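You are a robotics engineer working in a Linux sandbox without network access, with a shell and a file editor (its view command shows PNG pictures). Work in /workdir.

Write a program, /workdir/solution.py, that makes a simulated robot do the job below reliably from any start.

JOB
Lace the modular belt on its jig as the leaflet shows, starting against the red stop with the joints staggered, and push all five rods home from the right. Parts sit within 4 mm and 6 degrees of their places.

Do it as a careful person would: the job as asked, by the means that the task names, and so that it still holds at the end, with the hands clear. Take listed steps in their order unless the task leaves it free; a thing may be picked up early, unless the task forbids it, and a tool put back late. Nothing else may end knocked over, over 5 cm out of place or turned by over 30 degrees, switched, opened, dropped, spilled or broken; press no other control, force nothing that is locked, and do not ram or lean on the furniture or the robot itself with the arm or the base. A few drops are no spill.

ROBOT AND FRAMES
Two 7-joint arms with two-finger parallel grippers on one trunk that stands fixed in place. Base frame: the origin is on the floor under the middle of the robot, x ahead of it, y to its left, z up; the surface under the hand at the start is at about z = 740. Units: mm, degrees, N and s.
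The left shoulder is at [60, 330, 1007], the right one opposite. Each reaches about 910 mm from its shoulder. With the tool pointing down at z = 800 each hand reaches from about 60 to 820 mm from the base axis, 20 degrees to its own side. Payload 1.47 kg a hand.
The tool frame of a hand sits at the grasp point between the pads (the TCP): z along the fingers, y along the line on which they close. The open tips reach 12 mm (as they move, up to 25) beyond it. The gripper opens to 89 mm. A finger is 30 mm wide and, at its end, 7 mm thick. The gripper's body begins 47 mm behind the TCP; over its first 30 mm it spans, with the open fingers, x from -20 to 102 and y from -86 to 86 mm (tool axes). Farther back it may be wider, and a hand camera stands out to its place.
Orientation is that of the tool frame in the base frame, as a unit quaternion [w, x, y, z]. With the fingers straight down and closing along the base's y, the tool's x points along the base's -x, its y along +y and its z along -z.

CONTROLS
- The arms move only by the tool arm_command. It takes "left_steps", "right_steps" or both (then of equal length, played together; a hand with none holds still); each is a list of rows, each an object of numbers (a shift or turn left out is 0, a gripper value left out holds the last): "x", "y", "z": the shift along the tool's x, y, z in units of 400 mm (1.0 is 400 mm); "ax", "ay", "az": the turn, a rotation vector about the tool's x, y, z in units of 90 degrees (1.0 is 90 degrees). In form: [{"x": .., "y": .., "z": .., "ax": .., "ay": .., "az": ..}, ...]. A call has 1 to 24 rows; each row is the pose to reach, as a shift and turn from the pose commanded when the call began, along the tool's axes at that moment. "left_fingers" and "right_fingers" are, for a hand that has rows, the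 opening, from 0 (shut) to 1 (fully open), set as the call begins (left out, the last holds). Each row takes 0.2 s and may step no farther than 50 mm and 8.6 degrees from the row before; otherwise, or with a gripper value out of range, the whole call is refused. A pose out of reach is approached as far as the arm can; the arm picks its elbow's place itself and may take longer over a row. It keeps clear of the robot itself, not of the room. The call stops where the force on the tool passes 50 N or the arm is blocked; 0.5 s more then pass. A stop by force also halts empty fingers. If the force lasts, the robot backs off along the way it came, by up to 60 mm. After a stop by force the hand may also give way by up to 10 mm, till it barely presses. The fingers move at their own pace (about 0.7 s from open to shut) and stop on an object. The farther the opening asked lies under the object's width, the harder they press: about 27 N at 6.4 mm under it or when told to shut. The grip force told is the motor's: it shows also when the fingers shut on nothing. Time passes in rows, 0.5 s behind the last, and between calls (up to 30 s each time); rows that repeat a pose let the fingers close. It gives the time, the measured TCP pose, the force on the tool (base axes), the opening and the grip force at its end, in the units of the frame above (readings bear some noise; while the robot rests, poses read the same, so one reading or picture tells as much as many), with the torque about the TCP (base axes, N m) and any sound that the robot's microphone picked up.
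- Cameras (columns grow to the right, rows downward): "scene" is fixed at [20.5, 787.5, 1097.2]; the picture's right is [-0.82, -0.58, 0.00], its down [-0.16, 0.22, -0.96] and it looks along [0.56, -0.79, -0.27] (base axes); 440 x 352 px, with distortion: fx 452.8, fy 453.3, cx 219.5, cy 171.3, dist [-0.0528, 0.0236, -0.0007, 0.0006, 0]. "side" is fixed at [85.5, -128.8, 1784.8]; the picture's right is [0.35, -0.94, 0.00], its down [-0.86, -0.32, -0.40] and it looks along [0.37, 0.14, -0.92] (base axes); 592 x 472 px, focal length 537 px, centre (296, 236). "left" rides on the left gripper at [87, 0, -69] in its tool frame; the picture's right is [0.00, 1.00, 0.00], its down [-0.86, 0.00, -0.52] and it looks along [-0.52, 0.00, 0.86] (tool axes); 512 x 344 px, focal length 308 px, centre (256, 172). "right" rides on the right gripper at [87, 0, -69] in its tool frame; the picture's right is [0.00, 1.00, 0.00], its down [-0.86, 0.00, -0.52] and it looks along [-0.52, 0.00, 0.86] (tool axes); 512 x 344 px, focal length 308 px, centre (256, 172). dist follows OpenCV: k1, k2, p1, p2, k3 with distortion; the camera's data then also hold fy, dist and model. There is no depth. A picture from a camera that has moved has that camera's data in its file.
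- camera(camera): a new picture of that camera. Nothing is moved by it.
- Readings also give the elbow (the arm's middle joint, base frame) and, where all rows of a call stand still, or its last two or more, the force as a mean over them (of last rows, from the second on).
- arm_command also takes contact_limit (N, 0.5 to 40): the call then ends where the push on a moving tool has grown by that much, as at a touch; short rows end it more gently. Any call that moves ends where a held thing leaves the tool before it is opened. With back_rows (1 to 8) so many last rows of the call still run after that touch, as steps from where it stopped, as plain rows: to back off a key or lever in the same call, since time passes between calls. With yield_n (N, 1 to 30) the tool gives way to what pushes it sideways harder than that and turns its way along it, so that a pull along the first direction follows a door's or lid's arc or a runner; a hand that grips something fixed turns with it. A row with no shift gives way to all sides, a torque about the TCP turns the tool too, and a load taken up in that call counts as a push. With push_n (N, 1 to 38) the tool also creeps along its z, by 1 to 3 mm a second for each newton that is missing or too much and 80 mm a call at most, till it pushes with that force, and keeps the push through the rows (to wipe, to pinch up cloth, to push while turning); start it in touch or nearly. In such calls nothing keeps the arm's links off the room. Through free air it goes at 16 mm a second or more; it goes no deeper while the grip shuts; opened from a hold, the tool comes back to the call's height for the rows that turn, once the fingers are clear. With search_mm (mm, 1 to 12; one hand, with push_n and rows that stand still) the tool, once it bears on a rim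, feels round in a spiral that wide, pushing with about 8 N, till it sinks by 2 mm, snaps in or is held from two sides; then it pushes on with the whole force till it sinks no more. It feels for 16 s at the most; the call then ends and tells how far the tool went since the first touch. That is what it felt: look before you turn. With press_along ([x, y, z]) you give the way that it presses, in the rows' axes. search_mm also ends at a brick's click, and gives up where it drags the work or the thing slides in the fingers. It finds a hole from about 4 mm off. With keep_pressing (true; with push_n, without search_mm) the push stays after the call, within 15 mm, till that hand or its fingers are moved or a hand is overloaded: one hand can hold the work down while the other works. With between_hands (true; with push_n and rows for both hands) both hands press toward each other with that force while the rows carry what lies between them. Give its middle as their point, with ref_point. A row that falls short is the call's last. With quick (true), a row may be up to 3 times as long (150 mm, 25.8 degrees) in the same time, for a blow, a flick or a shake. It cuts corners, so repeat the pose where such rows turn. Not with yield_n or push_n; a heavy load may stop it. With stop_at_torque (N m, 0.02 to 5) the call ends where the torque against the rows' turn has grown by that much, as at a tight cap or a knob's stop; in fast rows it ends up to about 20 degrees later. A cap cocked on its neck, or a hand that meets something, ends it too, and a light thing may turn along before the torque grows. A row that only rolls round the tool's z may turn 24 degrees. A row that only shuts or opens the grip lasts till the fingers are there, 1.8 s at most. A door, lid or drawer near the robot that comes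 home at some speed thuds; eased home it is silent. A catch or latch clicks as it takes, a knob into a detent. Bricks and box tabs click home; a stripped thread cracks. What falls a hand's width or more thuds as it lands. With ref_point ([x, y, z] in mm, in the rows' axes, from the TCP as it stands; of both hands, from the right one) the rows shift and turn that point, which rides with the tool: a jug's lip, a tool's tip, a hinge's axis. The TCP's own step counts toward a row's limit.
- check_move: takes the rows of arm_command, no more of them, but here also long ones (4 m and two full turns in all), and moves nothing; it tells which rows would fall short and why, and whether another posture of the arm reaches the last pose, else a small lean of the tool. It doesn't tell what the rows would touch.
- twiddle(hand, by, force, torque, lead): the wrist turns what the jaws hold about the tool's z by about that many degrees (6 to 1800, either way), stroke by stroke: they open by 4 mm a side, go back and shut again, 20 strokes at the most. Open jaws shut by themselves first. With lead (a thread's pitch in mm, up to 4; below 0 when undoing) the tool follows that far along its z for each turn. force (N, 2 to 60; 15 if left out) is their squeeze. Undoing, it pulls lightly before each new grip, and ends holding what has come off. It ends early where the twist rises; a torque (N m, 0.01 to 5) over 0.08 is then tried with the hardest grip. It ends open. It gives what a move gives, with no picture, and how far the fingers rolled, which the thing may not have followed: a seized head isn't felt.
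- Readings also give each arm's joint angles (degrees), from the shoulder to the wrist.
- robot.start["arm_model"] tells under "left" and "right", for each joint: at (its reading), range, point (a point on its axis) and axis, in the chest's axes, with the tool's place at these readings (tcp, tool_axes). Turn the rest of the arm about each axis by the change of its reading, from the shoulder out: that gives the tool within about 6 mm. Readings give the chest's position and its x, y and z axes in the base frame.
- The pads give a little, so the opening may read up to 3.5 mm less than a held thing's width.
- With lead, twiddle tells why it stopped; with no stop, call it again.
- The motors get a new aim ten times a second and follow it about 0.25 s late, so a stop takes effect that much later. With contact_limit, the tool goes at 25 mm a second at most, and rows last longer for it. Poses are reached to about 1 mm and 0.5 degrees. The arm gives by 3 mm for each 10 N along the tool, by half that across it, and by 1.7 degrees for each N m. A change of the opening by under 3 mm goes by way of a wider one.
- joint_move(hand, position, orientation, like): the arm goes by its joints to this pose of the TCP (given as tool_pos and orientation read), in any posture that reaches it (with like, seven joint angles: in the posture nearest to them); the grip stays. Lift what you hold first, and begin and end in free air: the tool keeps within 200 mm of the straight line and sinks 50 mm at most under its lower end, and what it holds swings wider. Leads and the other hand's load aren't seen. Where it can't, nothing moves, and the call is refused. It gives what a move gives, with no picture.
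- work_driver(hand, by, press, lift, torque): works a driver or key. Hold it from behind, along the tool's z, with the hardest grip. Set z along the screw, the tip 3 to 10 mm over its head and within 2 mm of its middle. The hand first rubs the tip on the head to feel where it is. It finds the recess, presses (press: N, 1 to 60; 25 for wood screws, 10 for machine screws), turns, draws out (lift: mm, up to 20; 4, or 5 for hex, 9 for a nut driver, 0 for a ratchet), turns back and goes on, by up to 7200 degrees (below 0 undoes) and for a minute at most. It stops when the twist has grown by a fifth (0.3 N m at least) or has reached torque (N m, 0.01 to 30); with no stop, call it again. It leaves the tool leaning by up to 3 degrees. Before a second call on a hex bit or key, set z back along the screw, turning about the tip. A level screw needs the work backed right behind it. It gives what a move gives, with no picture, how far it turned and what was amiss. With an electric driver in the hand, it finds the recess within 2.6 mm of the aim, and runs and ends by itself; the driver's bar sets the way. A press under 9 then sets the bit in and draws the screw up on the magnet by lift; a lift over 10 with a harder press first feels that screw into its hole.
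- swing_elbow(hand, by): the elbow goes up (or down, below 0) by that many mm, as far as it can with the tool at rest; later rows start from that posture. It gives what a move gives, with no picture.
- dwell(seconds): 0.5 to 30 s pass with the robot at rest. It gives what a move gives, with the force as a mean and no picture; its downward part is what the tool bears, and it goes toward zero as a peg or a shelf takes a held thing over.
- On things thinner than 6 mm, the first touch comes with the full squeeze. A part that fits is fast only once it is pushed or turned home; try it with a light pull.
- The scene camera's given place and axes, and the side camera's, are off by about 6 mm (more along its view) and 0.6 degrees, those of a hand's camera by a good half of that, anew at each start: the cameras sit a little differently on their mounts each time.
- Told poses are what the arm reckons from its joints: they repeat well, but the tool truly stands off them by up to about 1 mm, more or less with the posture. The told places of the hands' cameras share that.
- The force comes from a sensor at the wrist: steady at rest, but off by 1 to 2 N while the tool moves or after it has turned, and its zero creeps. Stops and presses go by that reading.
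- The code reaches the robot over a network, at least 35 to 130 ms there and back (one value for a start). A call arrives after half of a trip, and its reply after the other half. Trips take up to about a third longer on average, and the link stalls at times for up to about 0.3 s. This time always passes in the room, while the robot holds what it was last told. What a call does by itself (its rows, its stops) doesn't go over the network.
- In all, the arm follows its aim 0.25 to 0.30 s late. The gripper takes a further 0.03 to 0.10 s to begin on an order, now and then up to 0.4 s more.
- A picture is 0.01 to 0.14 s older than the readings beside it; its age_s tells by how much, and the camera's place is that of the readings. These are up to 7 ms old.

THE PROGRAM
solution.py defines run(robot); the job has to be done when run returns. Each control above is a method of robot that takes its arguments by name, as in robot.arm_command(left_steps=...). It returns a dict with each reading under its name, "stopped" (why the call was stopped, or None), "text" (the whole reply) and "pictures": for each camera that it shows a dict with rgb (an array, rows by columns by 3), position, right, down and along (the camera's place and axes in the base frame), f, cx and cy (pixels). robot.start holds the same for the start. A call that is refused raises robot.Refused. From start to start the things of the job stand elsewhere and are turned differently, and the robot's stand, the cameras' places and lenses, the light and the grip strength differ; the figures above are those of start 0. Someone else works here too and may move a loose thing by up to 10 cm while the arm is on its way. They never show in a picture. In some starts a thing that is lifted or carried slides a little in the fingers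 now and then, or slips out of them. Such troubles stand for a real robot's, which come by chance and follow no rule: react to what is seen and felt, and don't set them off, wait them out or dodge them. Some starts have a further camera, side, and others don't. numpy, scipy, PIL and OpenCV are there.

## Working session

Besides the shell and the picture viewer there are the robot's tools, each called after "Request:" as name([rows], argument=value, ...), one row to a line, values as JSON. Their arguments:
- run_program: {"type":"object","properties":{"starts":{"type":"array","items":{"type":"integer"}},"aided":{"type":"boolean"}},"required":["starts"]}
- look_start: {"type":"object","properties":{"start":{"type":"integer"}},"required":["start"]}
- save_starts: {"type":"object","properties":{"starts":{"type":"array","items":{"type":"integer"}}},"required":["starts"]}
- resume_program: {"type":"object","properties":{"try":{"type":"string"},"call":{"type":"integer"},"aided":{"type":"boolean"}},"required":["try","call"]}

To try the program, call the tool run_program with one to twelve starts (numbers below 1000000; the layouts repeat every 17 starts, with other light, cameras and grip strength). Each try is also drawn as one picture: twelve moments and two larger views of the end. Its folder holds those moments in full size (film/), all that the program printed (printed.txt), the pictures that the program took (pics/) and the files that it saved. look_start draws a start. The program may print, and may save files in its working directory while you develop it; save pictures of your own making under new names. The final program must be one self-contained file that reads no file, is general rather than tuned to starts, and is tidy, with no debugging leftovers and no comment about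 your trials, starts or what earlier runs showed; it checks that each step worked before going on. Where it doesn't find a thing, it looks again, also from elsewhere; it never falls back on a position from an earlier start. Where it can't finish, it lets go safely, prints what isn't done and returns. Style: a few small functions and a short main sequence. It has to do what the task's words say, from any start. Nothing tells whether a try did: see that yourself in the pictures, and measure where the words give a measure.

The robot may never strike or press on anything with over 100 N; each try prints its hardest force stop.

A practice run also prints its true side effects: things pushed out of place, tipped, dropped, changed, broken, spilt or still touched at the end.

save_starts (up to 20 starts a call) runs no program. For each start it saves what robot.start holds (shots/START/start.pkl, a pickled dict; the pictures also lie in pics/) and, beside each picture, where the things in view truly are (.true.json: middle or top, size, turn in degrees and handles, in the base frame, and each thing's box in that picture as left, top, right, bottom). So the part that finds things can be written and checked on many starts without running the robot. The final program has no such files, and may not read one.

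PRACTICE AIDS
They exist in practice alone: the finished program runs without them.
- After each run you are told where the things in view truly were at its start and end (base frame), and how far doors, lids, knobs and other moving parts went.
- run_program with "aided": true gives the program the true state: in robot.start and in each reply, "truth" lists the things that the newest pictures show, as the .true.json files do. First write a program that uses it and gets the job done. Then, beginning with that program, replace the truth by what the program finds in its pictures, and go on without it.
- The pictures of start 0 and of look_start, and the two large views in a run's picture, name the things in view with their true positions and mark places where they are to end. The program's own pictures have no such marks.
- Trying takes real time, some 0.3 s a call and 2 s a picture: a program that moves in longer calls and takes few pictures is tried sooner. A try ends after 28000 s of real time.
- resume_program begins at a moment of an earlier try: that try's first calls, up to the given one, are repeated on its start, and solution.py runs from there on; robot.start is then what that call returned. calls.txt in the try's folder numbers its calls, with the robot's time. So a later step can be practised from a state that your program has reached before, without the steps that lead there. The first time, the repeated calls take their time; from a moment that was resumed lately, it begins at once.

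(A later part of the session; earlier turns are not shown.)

Request:
run_program(starts=[500,501,502,503,504,505,506,507,508,509,510,511])

```text
start 500: the program ran to its end; ended at 760 s after 443 calls; force stops 0; side effects: none; picture: runs/025_start500/film.png
truly, at the start (base frame, mm): long belt module middle [666.0, 247.0, 747.0], turned -99.0 degrees; short belt module middle [393.0, -385.0, 747.0], turned -100.0 degrees; short flight module middle [455.0, 224.0, 760.0], turned -85.0 degrees; long flight module middle [648.0, 117.0, 760.0], turned -52.0 degrees; long belt module middle [544.0, 161.0, 747.0], turned -91.0 degrees; short belt module middle [370.0, -284.0, 747.0], turned -81.0 degrees; short belt module middle [491.0, -191.0, 747.0], turned -115.0 degrees; long belt module middle [461.0, 322.0, 747.0], turned -81.0 degrees; long flight module middle [547.0, 284.0, 760.0], turned -85.0 degrees; short flight module middle [360.0, 240.0, 760.0], turned -108.0 degrees; short belt module middle [370.0, 130.0, 747.0], turned -76.0 degrees; long belt module middle [458.0, 110.0, 747.0], turned -103.0 degrees; hinge rod middle [466.0, -321.0, 757.0], turned 180.0 degrees; hinge rod middle [506.0, -321.0, 757.0], turned 180.0 degrees; hinge rod middle [546.0, -321.0, 757.0], turned 180.0 degrees; hinge rod middle [586.0, -321.0, 757.0], turned 180.0 degrees
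truly, at the end (base frame, mm): long belt module middle [498.0, -43.0, 777.0], turned -90.0 degrees; short belt module middle [421.0, 29.0, 777.0], turned -90.0 degrees; short flight module middle [573.0, 29.0, 790.0], turned -90.0 degrees; long flight module middle [573.0, -43.0, 790.0], turned -90.0 degrees; long belt module middle [535.0, 5.0, 777.0], turned -90.0 degrees; short belt module middle [497.0, 29.0, 777.0], turned -90.0 degrees; short belt module middle [535.0, -67.0, 777.0], turned -90.0 degrees; long belt module middle [422.0, -43.0, 777.0], turned -90.0 degrees; long flight module middle [459.0, 5.0, 790.0], turned -90.0 degrees; short flight module middle [460.0, -67.0, 789.0], turned -90.0 degrees; short belt module middle [610.0, -67.0, 777.0], turned -90.0 degrees; long belt module middle [610.0, 5.0, 777.0], turned -90.0 degrees; hinge rod middle [479.0, -23.0, 777.0], turned -180.0 degrees; hinge rod middle [516.0, -23.0, 777.0], turned -180.0 degrees; hinge rod middle [554.0, -23.0, 777.0], turned -180.0 degrees; hinge rod middle [591.0, -23.0, 777.0], turned 0.0 degrees

start 501: the program ran to its end; ended at 725 s after 425 calls; force stops 0; side effects: none; picture: runs/025_start501/film.png
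truly, at the start (base frame, mm): long belt module middle [630.0, 325.0, 747.0], turned -109.0 degrees; short belt module middle [411.0, -414.0, 747.0], turned -78.0 degrees; short flight module middle [357.0, 328.0, 760.0], turned -63.0 degrees; long flight module middle [619.0, 168.0, 760.0], turned -90.0 degrees; long belt module middle [546.0, 117.0, 747.0], turned -83.0 degrees; short belt module middle [390.0, -305.0, 747.0], turned -88.0 degrees; short belt module middle [395.0, -220.0, 747.0], turned -113.0 degrees; long belt module middle [470.0, 287.0, 747.0], turned -89.0 degrees; long flight module middle [541.0, 283.0, 760.0], turned -93.0 degrees; short flight module middle [352.0, 224.0, 760.0], turned -94.0 degrees; short belt module middle [369.0, 118.0, 747.0], turned -103.0 degrees; long belt module middle [456.0, 148.0, 747.0], turned -86.0 degrees; hinge rod middle [466.0, -321.0, 757.0], turned 180.0 degrees; hinge rod middle [506.0, -321.0, 757.0], turned 180.0 degrees; hinge rod middle [546.0, -321.0, 757.0], turned 180.0 degrees; hinge rod middle [586.0, -321.0, 757.0], turned 180.0 degrees
truly, at the end (base frame, mm): long belt module middle [421.0, -43.0, 777.0], turned -90.0 degrees; short belt module middle [422.0, 29.0, 777.0], turned -90.0 degrees; short flight module middle [460.0, -67.0, 789.0], turned -90.0 degrees; long flight module middle [573.0, -43.0, 790.0], turned -90.0 degrees; long belt module middle [610.0, 5.0, 777.0], turned -90.0 degrees; short belt module middle [497.0, 29.0, 777.0], turned -90.0 degrees; short belt module middle [535.0, -67.0, 777.0], turned -90.0 degrees; long belt module middle [497.0, -43.0, 777.0], turned -90.0 degrees; long flight module middle [459.0, 5.0, 789.0], turned -90.0 degrees; short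 flight module middle [573.0, 29.0, 790.0], turned -90.0 degrees; short belt module middle [610.0, -67.0, 777.0], turned -90.0 degrees; long belt module middle [535.0, 5.0, 777.0], turned -90.0 degrees; hinge rod middle [478.0, -23.0, 777.0], turned -180.0 degrees; hinge rod middle [516.0, -23.0, 777.0], turned -180.0 degrees; hinge rod middle [554.0, -23.0, 777.0], turned 180.0 degrees; hinge rod middle [591.0, -23.0, 777.0], turned -180.0 degrees

start 502: the program ran to its end; ended at 715 s after 422 calls; force stops 0; side effects: none; picture: runs/025_start502/film.png
truly, at the start (base frame, mm): long belt module middle [661.0, 296.0, 747.0], turned -64.0 degrees; short belt module middle [355.0, -387.0, 747.0], turned -85.0 degrees; short flight module middle [381.0, 325.0, 760.0], turned -85.0 degrees; long flight module middle [638.0, 135.0, 760.0], turned -90.0 degrees; long belt module middle [547.0, 139.0, 747.0], turned -74.0 degrees; short belt module middle [495.0, -157.0, 747.0], turned -113.0 degrees; short belt module middle [386.0, -234.0, 747.0], turned -77.0 degrees; long belt module middle [452.0, 279.0, 747.0], turned -91.0 degrees; long flight module middle [547.0, 310.0, 760.0], turned -103.0 degrees; short flight module middle [351.0, 244.0, 760.0], turned -87.0 degrees; short belt module middle [382.0, 138.0, 747.0], turned -88.0 degrees; long belt module middle [460.0, 156.0, 747.0], turned -83.0 degrees; hinge rod middle [466.0, -321.0, 757.0], turned 180.0 degrees; hinge rod middle [506.0, -321.0, 757.0], turned 180.0 degrees; hinge rod middle [546.0, -321.0, 757.0], turned 180.0 degrees; hinge rod middle [586.0, -321.0, 757.0], turned 180.0 degrees
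truly, at the end (base frame, mm): long belt module middle [421.0, -43.0, 777.0], turned -90.0 degrees; short belt module middle [421.0, 29.0, 777.0], turned -90.0 degrees; short flight module middle [459.0, -67.0, 790.0], turned -90.0 degrees; long flight module middle [573.0, -43.0, 790.0], turned -90.0 degrees; long belt module middle [610.0, 5.0, 777.0], turned -90.0 degrees; short belt module middle [535.0, -67.0, 777.0], turned -90.0 degrees; short belt module middle [497.0, 29.0, 777.0], turned -90.0 degrees; long belt module middle [497.0, -43.0, 777.0], turned -90.0 degrees; long flight module middle [459.0, 5.0, 790.0], turned -90.0 degrees; short flight module middle [573.0, 29.0, 790.0], turned -90.0 degrees; short belt module middle [610.0, -67.0, 777.0], turned -90.0 degrees; long belt module middle [535.0, 5.0, 777.0], turned -90.0 degrees; hinge rod middle [478.0, -23.0, 777.0], turned -180.0 degrees; hinge rod middle [516.0, -23.0, 777.0], turned -180.0 degrees; hinge rod middle [554.0, -23.0, 777.0], turned -180.0 degrees; hinge rod middle [592.0, -23.0, 777.0], turned -180.0 degrees

start 503: the program ran to its end; ended at 707 s after 423 calls; force stops 0; side effects: none; picture: runs/025_start503/film.png
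truly, at the start (base frame, mm): long belt module middle [659.0, 280.0, 747.0], turned -83.0 degrees; short belt module middle [382.0, -379.0, 747.0], turned -97.0 degrees; short flight module middle [377.0, 333.0, 760.0], turned -73.0 degrees; long flight module middle [634.0, 151.0, 760.0], turned -96.0 degrees; long belt module middle [544.0, 145.0, 747.0], turned -83.0 degrees; short belt module middle [478.0, -180.0, 747.0], turned -78.0 degrees; short belt module middle [393.0, -218.0, 747.0], turned -91.0 degrees; long belt module middle [461.0, 330.0, 747.0], turned -98.0 degrees; long flight module middle [547.0, 290.0, 760.0], turned -88.0 degrees; short flight module middle [356.0, 248.0, 760.0], turned -63.0 degrees; short belt module middle [361.0, 152.0, 747.0], turned -91.0 degrees; long belt module middle [457.0, 138.0, 747.0], turned -91.0 degrees; hinge rod middle [466.0, -321.0, 757.0], turned 180.0 degrees; hinge rod middle [506.0, -321.0, 757.0], turned 180.0 degrees; hinge rod middle [546.0, -321.0, 757.0], turned 180.0 degrees; hinge rod middle [586.0, -321.0, 757.0], turned 180.0 degrees
truly, at the end (base frame, mm): long belt module middle [421.0, -43.0, 777.0], turned -90.0 degrees; short belt module middle [422.0, 29.0, 777.0], turned -90.0 degrees; short flight module middle [459.0, -67.0, 790.0], turned -90.0 degrees; long flight module middle [573.0, -43.0, 790.0], turned -90.0 degrees; long belt module middle [610.0, 5.0, 777.0], turned -90.0 degrees; short belt module middle [535.0, -67.0, 777.0], turned -90.0 degrees; short belt module middle [497.0, 29.0, 777.0], turned -90.0 degrees; long belt module middle [497.0, -43.0, 777.0], turned -90.0 degrees; long flight module middle [459.0, 5.0, 790.0], turned -91.0 degrees; short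 flight module middle [573.0, 29.0, 790.0], turned -90.0 degrees; short belt module middle [610.0, -67.0, 777.0], turned -90.0 degrees; long belt module middle [535.0, 5.0, 777.0], turned -90.0 degrees; hinge rod middle [478.0, -23.0, 777.0], turned 180.0 degrees; hinge rod middle [516.0, -23.0, 777.0], turned 180.0 degrees; hinge rod middle [554.0, -23.0, 777.0], turned 180.0 degrees; hinge rod middle [592.0, -23.0, 777.0], turned -180.0 degrees

start 504: the program ran to its end; ended at 782 s after 438 calls; force stops 0; side effects: none; picture: runs/025_start504/film.png
truly, at the start (base frame, mm): long belt module middle [664.0, 313.0, 747.0], turned -105.0 degrees; short belt module middle [385.0, -406.0, 747.0], turned -104.0 degrees; short flight module middle [359.0, 294.0, 760.0], turned -53.0 degrees; long flight module middle [642.0, 157.0, 760.0], turned -91.0 degrees; long belt module middle [562.0, 166.0, 747.0], turned -98.0 degrees; short belt module middle [359.0, -305.0, 747.0], turned -109.0 degrees; short belt module middle [366.0, -188.0, 747.0], turned -76.0 degrees; long belt module middle [464.0, 310.0, 747.0], turned -94.0 degrees; long flight module middle [546.0, 335.0, 760.0], turned -93.0 degrees; short flight module middle [367.0, 214.0, 760.0], turned -96.0 degrees; short belt module middle [359.0, 125.0, 747.0], turned -65.0 degrees; long belt module middle [455.0, 127.0, 747.0], turned -97.0 degrees; hinge rod middle [466.0, -321.0, 757.0], turned 180.0 degrees; hinge rod middle [506.0, -321.0, 757.0], turned 180.0 degrees; hinge rod middle [546.0, -321.0, 757.0], turned 180.0 degrees; hinge rod middle [586.0, -321.0, 757.0], turned 180.0 degrees
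truly, at the end (base frame, mm): long belt module middle [422.0, -43.0, 777.0], turned -89.0 degrees; short belt module middle [422.0, 29.0, 777.0], turned -90.0 degrees; short flight module middle [460.0, -67.0, 790.0], turned -90.0 degrees; long flight module middle [573.0, -43.0, 790.0], turned -90.0 degrees; long belt module middle [535.0, 5.0, 777.0], turned -90.0 degrees; short belt module middle [498.0, 29.0, 777.0], turned -90.0 degrees; short belt module middle [535.0, -67.0, 777.0], turned -90.0 degrees; long belt module middle [498.0, -43.0, 777.0], turned -90.0 degrees; long flight module middle [460.0, 5.0, 790.0], turned -90.0 degrees; short flight module middle [573.0, 29.0, 790.0], turned -90.0 degrees; short belt module middle [610.0, -67.0, 777.0], turned -90.0 degrees; long belt module middle [610.0, 5.0, 777.0], turned -90.0 degrees; hinge rod middle [479.0, -23.0, 777.0], turned -180.0 degrees; hinge rod middle [517.0, -23.0, 777.0], turned -180.0 degrees; hinge rod middle [554.0, -23.0, 777.0], turned -180.0 degrees

start 505: the program ran to its end; ended at 763 s after 436 calls; force stops 0; side effects: none; picture: runs/025_start505/film.png
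truly, at the start (base frame, mm): long belt module middle [712.0, 300.0, 747.0], turned -90.0 degrees; short belt module middle [390.0, -358.0, 747.0], turned -69.0 degrees; short flight module middle [373.0, 328.0, 760.0], turned -89.0 degrees; long flight module middle [636.0, 160.0, 760.0], turned -90.0 degrees; long belt module middle [553.0, 139.0, 747.0], turned -94.0 degrees; short belt module middle [378.0, -274.0, 747.0], turned -68.0 degrees; short belt module middle [439.0, -191.0, 747.0], turned -117.0 degrees; long belt module middle [449.0, 298.0, 747.0], turned -90.0 degrees; long flight module middle [550.0, 313.0, 760.0], turned -66.0 degrees; short flight module middle [355.0, 230.0, 760.0], turned -81.0 degrees; short belt module middle [390.0, 145.0, 747.0], turned -129.0 degrees; long belt module middle [476.0, 175.0, 747.0], turned -82.0 degrees; hinge rod middle [466.0, -321.0, 757.0], turned 180.0 degrees; hinge rod middle [506.0, -321.0, 757.0], turned 180.0 degrees; hinge rod middle [546.0, -321.0, 757.0], turned 180.0 degrees; hinge rod middle [586.0, -321.0, 757.0], turned 180.0 degrees
truly, at the end (base frame, mm): long belt module middle [422.0, -43.0, 777.0], turned -89.0 degrees; short belt module middle [421.0, 29.0, 777.0], turned -90.0 degrees; short flight module middle [460.0, -67.0, 790.0], turned -90.0 degrees; long flight module middle [572.0, -44.0, 790.0], turned -90.0 degrees; long belt module middle [610.0, 4.0, 777.0], turned -90.0 degrees; short belt module middle [497.0, 29.0, 777.0], turned -90.0 degrees; short belt module middle [535.0, -68.0, 777.0], turned -90.0 degrees; long belt module middle [497.0, -43.0, 777.0], turned -90.0 degrees; long flight module middle [459.0, 5.0, 790.0], turned -90.0 degrees; short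 flight module middle [572.0, 28.0, 790.0], turned -90.0 degrees; short belt module middle [610.0, -68.0, 777.0], turned -90.0 degrees; long belt module middle [535.0, 4.0, 777.0], turned -90.0 degrees; hinge rod middle [478.0, -23.0, 777.0], turned -180.0 degrees; hinge rod middle [516.0, -23.0, 777.0], turned -180.0 degrees; hinge rod middle [554.0, -26.0, 777.0], turned -180.0 degrees; hinge rod middle [591.0, -24.0, 777.0], turned -180.0 degrees

start 506: the program ran to its end; ended at 750 s after 431 calls; force stops 0; side effects: none; picture: runs/025_start506/film.png
truly, at the start (base frame, mm): long belt module middle [641.0, 267.0, 747.0], turned -70.0 degrees; short belt module middle [402.0, -360.0, 747.0], turned -89.0 degrees; short flight module middle [364.0, 346.0, 760.0], turned -107.0 degrees; long flight module middle [643.0, 143.0, 760.0], turned -61.0 degrees; long belt module middle [556.0, 117.0, 747.0], turned -89.0 degrees; short belt module middle [472.0, -193.0, 747.0], turned -106.0 degrees; short belt module middle [345.0, -185.0, 747.0], turned -89.0 degrees; long belt module middle [457.0, 278.0, 747.0], turned -98.0 degrees; long flight module middle [552.0, 338.0, 760.0], turned -97.0 degrees; short flight module middle [359.0, 253.0, 760.0], turned -82.0 degrees; short belt module middle [377.0, 106.0, 747.0], turned -83.0 degrees; long belt module middle [463.0, 112.0, 747.0], turned -81.0 degrees; hinge rod middle [466.0, -321.0, 757.0], turned 180.0 degrees; hinge rod middle [506.0, -321.0, 757.0], turned 180.0 degrees; hinge rod middle [546.0, -321.0, 757.0], turned 180.0 degrees; hinge rod middle [586.0, -321.0, 757.0], turned 180.0 degrees
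truly, at the end (base frame, mm): long belt module middle [422.0, -43.0, 777.0], turned -89.0 degrees; short belt module middle [421.0, 29.0, 777.0], turned -90.0 degrees; short flight module middle [460.0, -67.0, 790.0], turned -90.0 degrees; long flight module middle [573.0, -43.0, 790.0], turned -90.0 degrees; long belt module middle [610.0, 5.0, 777.0], turned -90.0 degrees; short belt module middle [535.0, -67.0, 777.0], turned -90.0 degrees; short belt module middle [497.0, 29.0, 777.0], turned -90.0 degrees; long belt module middle [498.0, -43.0, 777.0], turned -90.0 degrees; long flight module middle [460.0, 5.0, 790.0], turned -90.0 degrees; short belt module middle [610.0, -67.0, 777.0], turned -90.0 degrees; long belt module middle [535.0, 5.0, 777.0], turned -90.0 degrees; hinge rod middle [479.0, -23.0, 777.0], turned -180.0 degrees; hinge rod middle [516.0, -23.0, 777.0], turned 0.0 degrees; hinge rod middle [554.0, -23.0, 777.0], turned -180.0 degrees; hinge rod middle [591.0, -23.0, 777.0], turned -180.0 degrees; hinge rod middle [441.0, -23.0, 777.0], turned 1.0 degrees

start 507: the program ran to its end; ended at 864 s after 452 calls; force stops 0; side effects: none; picture: runs/025_start507/film.png
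truly, at the start (base frame, mm): long belt module middle [645.0, 248.0, 747.0], turned -103.0 degrees; short belt module middle [401.0, -387.0, 747.0], turned -76.0 degrees; short flight module middle [354.0, 294.0, 760.0], turned -82.0 degrees; long flight module middle [673.0, 93.0, 760.0], turned -72.0 degrees; long belt module middle [566.0, 97.0, 747.0], turned -84.0 degrees; short belt module middle [361.0, -303.0, 747.0], turned -77.0 degrees; short belt module middle [497.0, -182.0, 747.0], turned -57.0 degrees; long belt module middle [458.0, 316.0, 747.0], turned -101.0 degrees; long flight module middle [553.0, 325.0, 760.0], turned -82.0 degrees; short flight module middle [344.0, 200.0, 760.0], turned -88.0 degrees; short belt module middle [362.0, 129.0, 747.0], turned -87.0 degrees; long belt module middle [465.0, 162.0, 747.0], turned -69.0 degrees; hinge rod middle [466.0, -321.0, 757.0], turned 180.0 degrees; hinge rod middle [506.0, -321.0, 757.0], turned 180.0 degrees; hinge rod middle [546.0, -321.0, 757.0], turned 180.0 degrees; hinge rod middle [586.0, -321.0, 757.0], turned 180.0 degrees
truly, at the end (base frame, mm): long belt module middle [497.0, -43.0, 777.0], turned -90.0 degrees; short belt module middle [422.0, 29.0, 777.0], turned -90.0 degrees; short flight module middle [459.0, -67.0, 790.0], turned -90.0 degrees; long flight module middle [459.0, 5.0, 790.0], turned -90.0 degrees; long belt module middle [610.0, 5.0, 777.0], turned -90.0 degrees; short belt module middle [497.0, 29.0, 777.0], turned -90.0 degrees; short belt module middle [535.0, -67.0, 777.0], turned -90.0 degrees; long belt module middle [421.0, -43.0, 777.0], turned -90.0 degrees; long flight module middle [573.0, -43.0, 790.0], turned -90.0 degrees; short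 flight module middle [573.0, 29.0, 790.0], turned -90.0 degrees; short belt module middle [610.0, -67.0, 777.0], turned -90.0 degrees; long belt module middle [535.0, 5.0, 777.0], turned -90.0 degrees; hinge rod middle [478.0, -23.0, 777.0], turned 180.0 degrees; hinge rod middle [516.0, -23.0, 777.0], turned 0.0 degrees; hinge rod middle [554.0, -23.0, 777.0], turned 0.0 degrees; hinge rod middle [592.0, -23.0, 777.0], turned -180.0 degrees

start 508: the program ran to its end; ended at 738 s after 418 calls; force stops 0; side effects: none; picture: runs/025_start508/film.png
truly, at the start (base frame, mm): long belt module middle [706.0, 288.0, 747.0], turned -58.0 degrees; short belt module middle [397.0, -366.0, 747.0], turned -59.0 degrees; short flight module middle [389.0, 310.0, 760.0], turned -72.0 degrees; long flight module middle [631.0, 168.0, 760.0], turned -91.0 degrees; long belt module middle [548.0, 116.0, 747.0], turned -101.0 degrees; short belt module middle [387.0, -268.0, 747.0], turned -100.0 degrees; short belt module middle [428.0, -173.0, 747.0], turned -70.0 degrees; long belt module middle [470.0, 304.0, 747.0], turned -86.0 degrees; long flight module middle [555.0, 300.0, 760.0], turned -92.0 degrees; short flight module middle [354.0, 234.0, 760.0], turned -72.0 degrees; short belt module middle [454.0, 211.0, 747.0], turned -86.0 degrees; long belt module middle [465.0, 119.0, 747.0], turned -92.0 degrees; hinge rod middle [466.0, -321.0, 757.0], turned 180.0 degrees; hinge rod middle [506.0, -321.0, 757.0], turned 180.0 degrees; hinge rod middle [546.0, -321.0, 757.0], turned 180.0 degrees; hinge rod middle [586.0, -321.0, 757.0], turned 180.0 degrees
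truly, at the end (base frame, mm): long belt module middle [421.0, -43.0, 777.0], turned -89.0 degrees; short belt module middle [421.0, 29.0, 777.0], turned -90.0 degrees; short flight module middle [460.0, -67.0, 790.0], turned -90.0 degrees; long flight module middle [573.0, -43.0, 790.0], turned -90.0 degrees; long belt module middle [610.0, 5.0, 777.0], turned -90.0 degrees; short belt module middle [497.0, 29.0, 777.0], turned -90.0 degrees; short belt module middle [535.0, -67.0, 777.0], turned -90.0 degrees; long belt module middle [498.0, -43.0, 777.0], turned -90.0 degrees; long flight module middle [459.0, 5.0, 790.0], turned -90.0 degrees; short flight module middle [573.0, 29.0, 790.0], turned -90.0 degrees; short belt module middle [610.0, -67.0, 777.0], turned -90.0 degrees; long belt module middle [535.0, 5.0, 777.0], turned -90.0 degrees; hinge rod middle [478.0, -23.0, 777.0], turned -180.0 degrees; hinge rod middle [516.0, -23.0, 777.0], turned 180.0 degrees; hinge rod middle [554.0, -23.0, 777.0], turned -180.0 degrees; hinge rod middle [592.0, -23.0, 777.0], turned 0.0 degrees

start 509: the program ran to its end; ended at 709 s after 427 calls; force stops 0; side effects: none; picture: runs/025_start509/film.png
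truly, at the start (base frame, mm): long belt module middle [645.0, 312.0, 747.0], turned -100.0 degrees; short belt module middle [396.0, -347.0, 747.0], turned -81.0 degrees; short flight module middle [386.0, 332.0, 760.0], turned -116.0 degrees; long flight module middle [639.0, 162.0, 760.0], turned -120.0 degrees; long belt module middle [538.0, 143.0, 747.0], turned -85.0 degrees; short belt module middle [490.0, -160.0, 747.0], turned -94.0 degrees; short belt module middle [405.0, -154.0, 747.0], turned -55.0 degrees; long belt module middle [466.0, 283.0, 747.0], turned -92.0 degrees; long flight module middle [556.0, 305.0, 760.0], turned -76.0 degrees; short flight module middle [382.0, 247.0, 760.0], turned -100.0 degrees; short belt module middle [377.0, 118.0, 747.0], turned -81.0 degrees; long belt module middle [450.0, 122.0, 747.0], turned -93.0 degrees; hinge rod middle [466.0, -321.0, 757.0], turned 180.0 degrees; hinge rod middle [506.0, -321.0, 757.0], turned 180.0 degrees; hinge rod middle [546.0, -321.0, 757.0], turned 180.0 degrees; hinge rod middle [586.0, -321.0, 757.0], turned 180.0 degrees
truly, at the end (base frame, mm): long belt module middle [421.0, -43.0, 777.0], turned -90.0 degrees; short belt module middle [421.0, 29.0, 777.0], turned -90.0 degrees; short flight module middle [460.0, -67.0, 789.0], turned -90.0 degrees; long flight module middle [573.0, -43.0, 790.0], turned -90.0 degrees; long belt module middle [610.0, 5.0, 777.0], turned -90.0 degrees; short belt module middle [535.0, -67.0, 777.0], turned -90.0 degrees; short belt module middle [497.0, 29.0, 777.0], turned -90.0 degrees; long belt module middle [498.0, -43.0, 777.0], turned -90.0 degrees; long flight module middle [459.0, 5.0, 790.0], turned -90.0 degrees; short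 belt module middle [610.0, -67.0, 777.0], turned -90.0 degrees; long belt module middle [535.0, 5.0, 777.0], turned -90.0 degrees; hinge rod middle [478.0, -23.0, 777.0], turned 180.0 degrees; hinge rod middle [516.0, -27.0, 777.0], turned 0.0 degrees; hinge rod middle [554.0, -23.0, 777.0], turned -180.0 degrees; hinge rod middle [592.0, -23.0, 777.0], turned -180.0 degrees; hinge rod middle [440.0, -23.0, 777.0], turned 0.0 degrees

start 510: the program ran to its end; ended at 746 s after 425 calls; force stops 0; side effects: none; picture: runs/025_start510/film.png
truly, at the start (base frame, mm): long belt module middle [655.0, 327.0, 747.0], turned -52.0 degrees; short belt module middle [416.0, -411.0, 747.0], turned -97.0 degrees; short flight module middle [378.0, 293.0, 760.0], turned -79.0 degrees; long flight module middle [694.0, 129.0, 760.0], turned -75.0 degrees; long belt module middle [580.0, 159.0, 747.0], turned -118.0 degrees; short belt module middle [497.0, -157.0, 747.0], turned -92.0 degrees; short belt module middle [370.0, -209.0, 747.0], turned -80.0 degrees; long belt module middle [465.0, 286.0, 747.0], turned -84.0 degrees; long flight module middle [545.0, 312.0, 760.0], turned -84.0 degrees; short flight module middle [365.0, 200.0, 760.0], turned -82.0 degrees; short belt module middle [382.0, 128.0, 747.0], turned -95.0 degrees; long belt module middle [477.0, 156.0, 747.0], turned -104.0 degrees; hinge rod middle [466.0, -321.0, 757.0], turned 180.0 degrees; hinge rod middle [506.0, -321.0, 757.0], turned 180.0 degrees; hinge rod middle [546.0, -321.0, 757.0], turned 180.0 degrees; hinge rod middle [586.0, -321.0, 757.0], turned 180.0 degrees
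truly, at the end (base frame, mm): long belt module middle [421.0, -43.0, 777.0], turned -90.0 degrees; short belt module middle [421.0, 29.0, 777.0], turned -90.0 degrees; short flight module middle [459.0, -67.0, 790.0], turned -90.0 degrees; long flight module middle [573.0, -43.0, 790.0], turned -90.0 degrees; long belt module middle [610.0, 5.0, 777.0], turned -90.0 degrees; short belt module middle [535.0, -67.0, 777.0], turned -90.0 degrees; short belt module middle [497.0, 29.0, 777.0], turned -90.0 degrees; long belt module middle [497.0, -43.0, 777.0], turned -90.0 degrees; long flight module middle [459.0, 5.0, 790.0], turned -90.0 degrees; short flight module middle [573.0, 29.0, 790.0], turned -90.0 degrees; short belt module middle [610.0, -67.0, 777.0], turned -90.0 degrees; long belt module middle [535.0, 5.0, 777.0], turned -90.0 degrees; hinge rod middle [478.0, -23.0, 777.0], turned 180.0 degrees; hinge rod middle [516.0, -23.0, 777.0], turned -180.0 degrees; hinge rod middle [554.0, -23.0, 777.0], turned -180.0 degrees; hinge rod middle [592.0, -23.0, 777.0], turned -180.0 degrees

start 511: the program ran to its end; ended at 724 s after 423 calls; force stops 0; side effects: none; picture: runs/025_start511/film.png
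truly, at the start (base frame, mm): long belt module middle [671.0, 294.0, 747.0], turned -90.0 degrees; short belt module middle [396.0, -406.0, 747.0], turned -89.0 degrees; short flight module middle [347.0, 335.0, 760.0], turned -91.0 degrees; long flight module middle [662.0, 154.0, 760.0], turned -117.0 degrees; long belt module middle [560.0, 102.0, 747.0], turned -80.0 degrees; short belt module middle [465.0, -154.0, 747.0], turned -83.0 degrees; short belt module middle [357.0, -176.0, 747.0], turned -87.0 degrees; long belt module middle [459.0, 326.0, 747.0], turned -92.0 degrees; long flight module middle [546.0, 277.0, 760.0], turned -77.0 degrees; short flight module middle [441.0, 228.0, 760.0], turned -92.0 degrees; short belt module middle [357.0, 113.0, 747.0], turned -118.0 degrees; long belt module middle [459.0, 107.0, 747.0], turned -85.0 degrees; hinge rod middle [466.0, -321.0, 757.0], turned 180.0 degrees; hinge rod middle [506.0, -321.0, 757.0], turned 180.0 degrees; hinge rod middle [546.0, -321.0, 757.0], turned 180.0 degrees; hinge rod middle [586.0, -321.0, 757.0], turned 180.0 degrees
truly, at the end (base frame, mm): long belt module middle [421.0, -43.0, 777.0], turned -90.0 degrees; short belt module middle [421.0, 29.0, 777.0], turned -90.0 degrees; short flight module middle [459.0, -67.0, 790.0], turned -90.0 degrees; long flight module middle [573.0, -43.0, 790.0], turned -90.0 degrees; long belt module middle [610.0, 5.0, 777.0], turned -90.0 degrees; short belt module middle [535.0, -67.0, 777.0], turned -90.0 degrees; short belt module middle [497.0, 29.0, 777.0], turned -90.0 degrees; long belt module middle [497.0, -43.0, 777.0], turned -90.0 degrees; long flight module middle [459.0, 5.0, 790.0], turned -91.0 degrees; short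 flight module middle [573.0, 29.0, 790.0], turned -90.0 degrees; short belt module middle [610.0, -67.0, 777.0], turned -90.0 degrees; long belt module middle [535.0, 5.0, 777.0], turned -90.0 degrees; hinge rod middle [478.0, -23.0, 777.0], turned 180.0 degrees; hinge rod middle [516.0, -23.0, 777.0], turned 180.0 degrees; hinge rod middle [554.0, -23.0, 777.0], turned -180.0 degrees; hinge rod middle [591.0, -23.0, 777.0], turned 180.0 degrees
```

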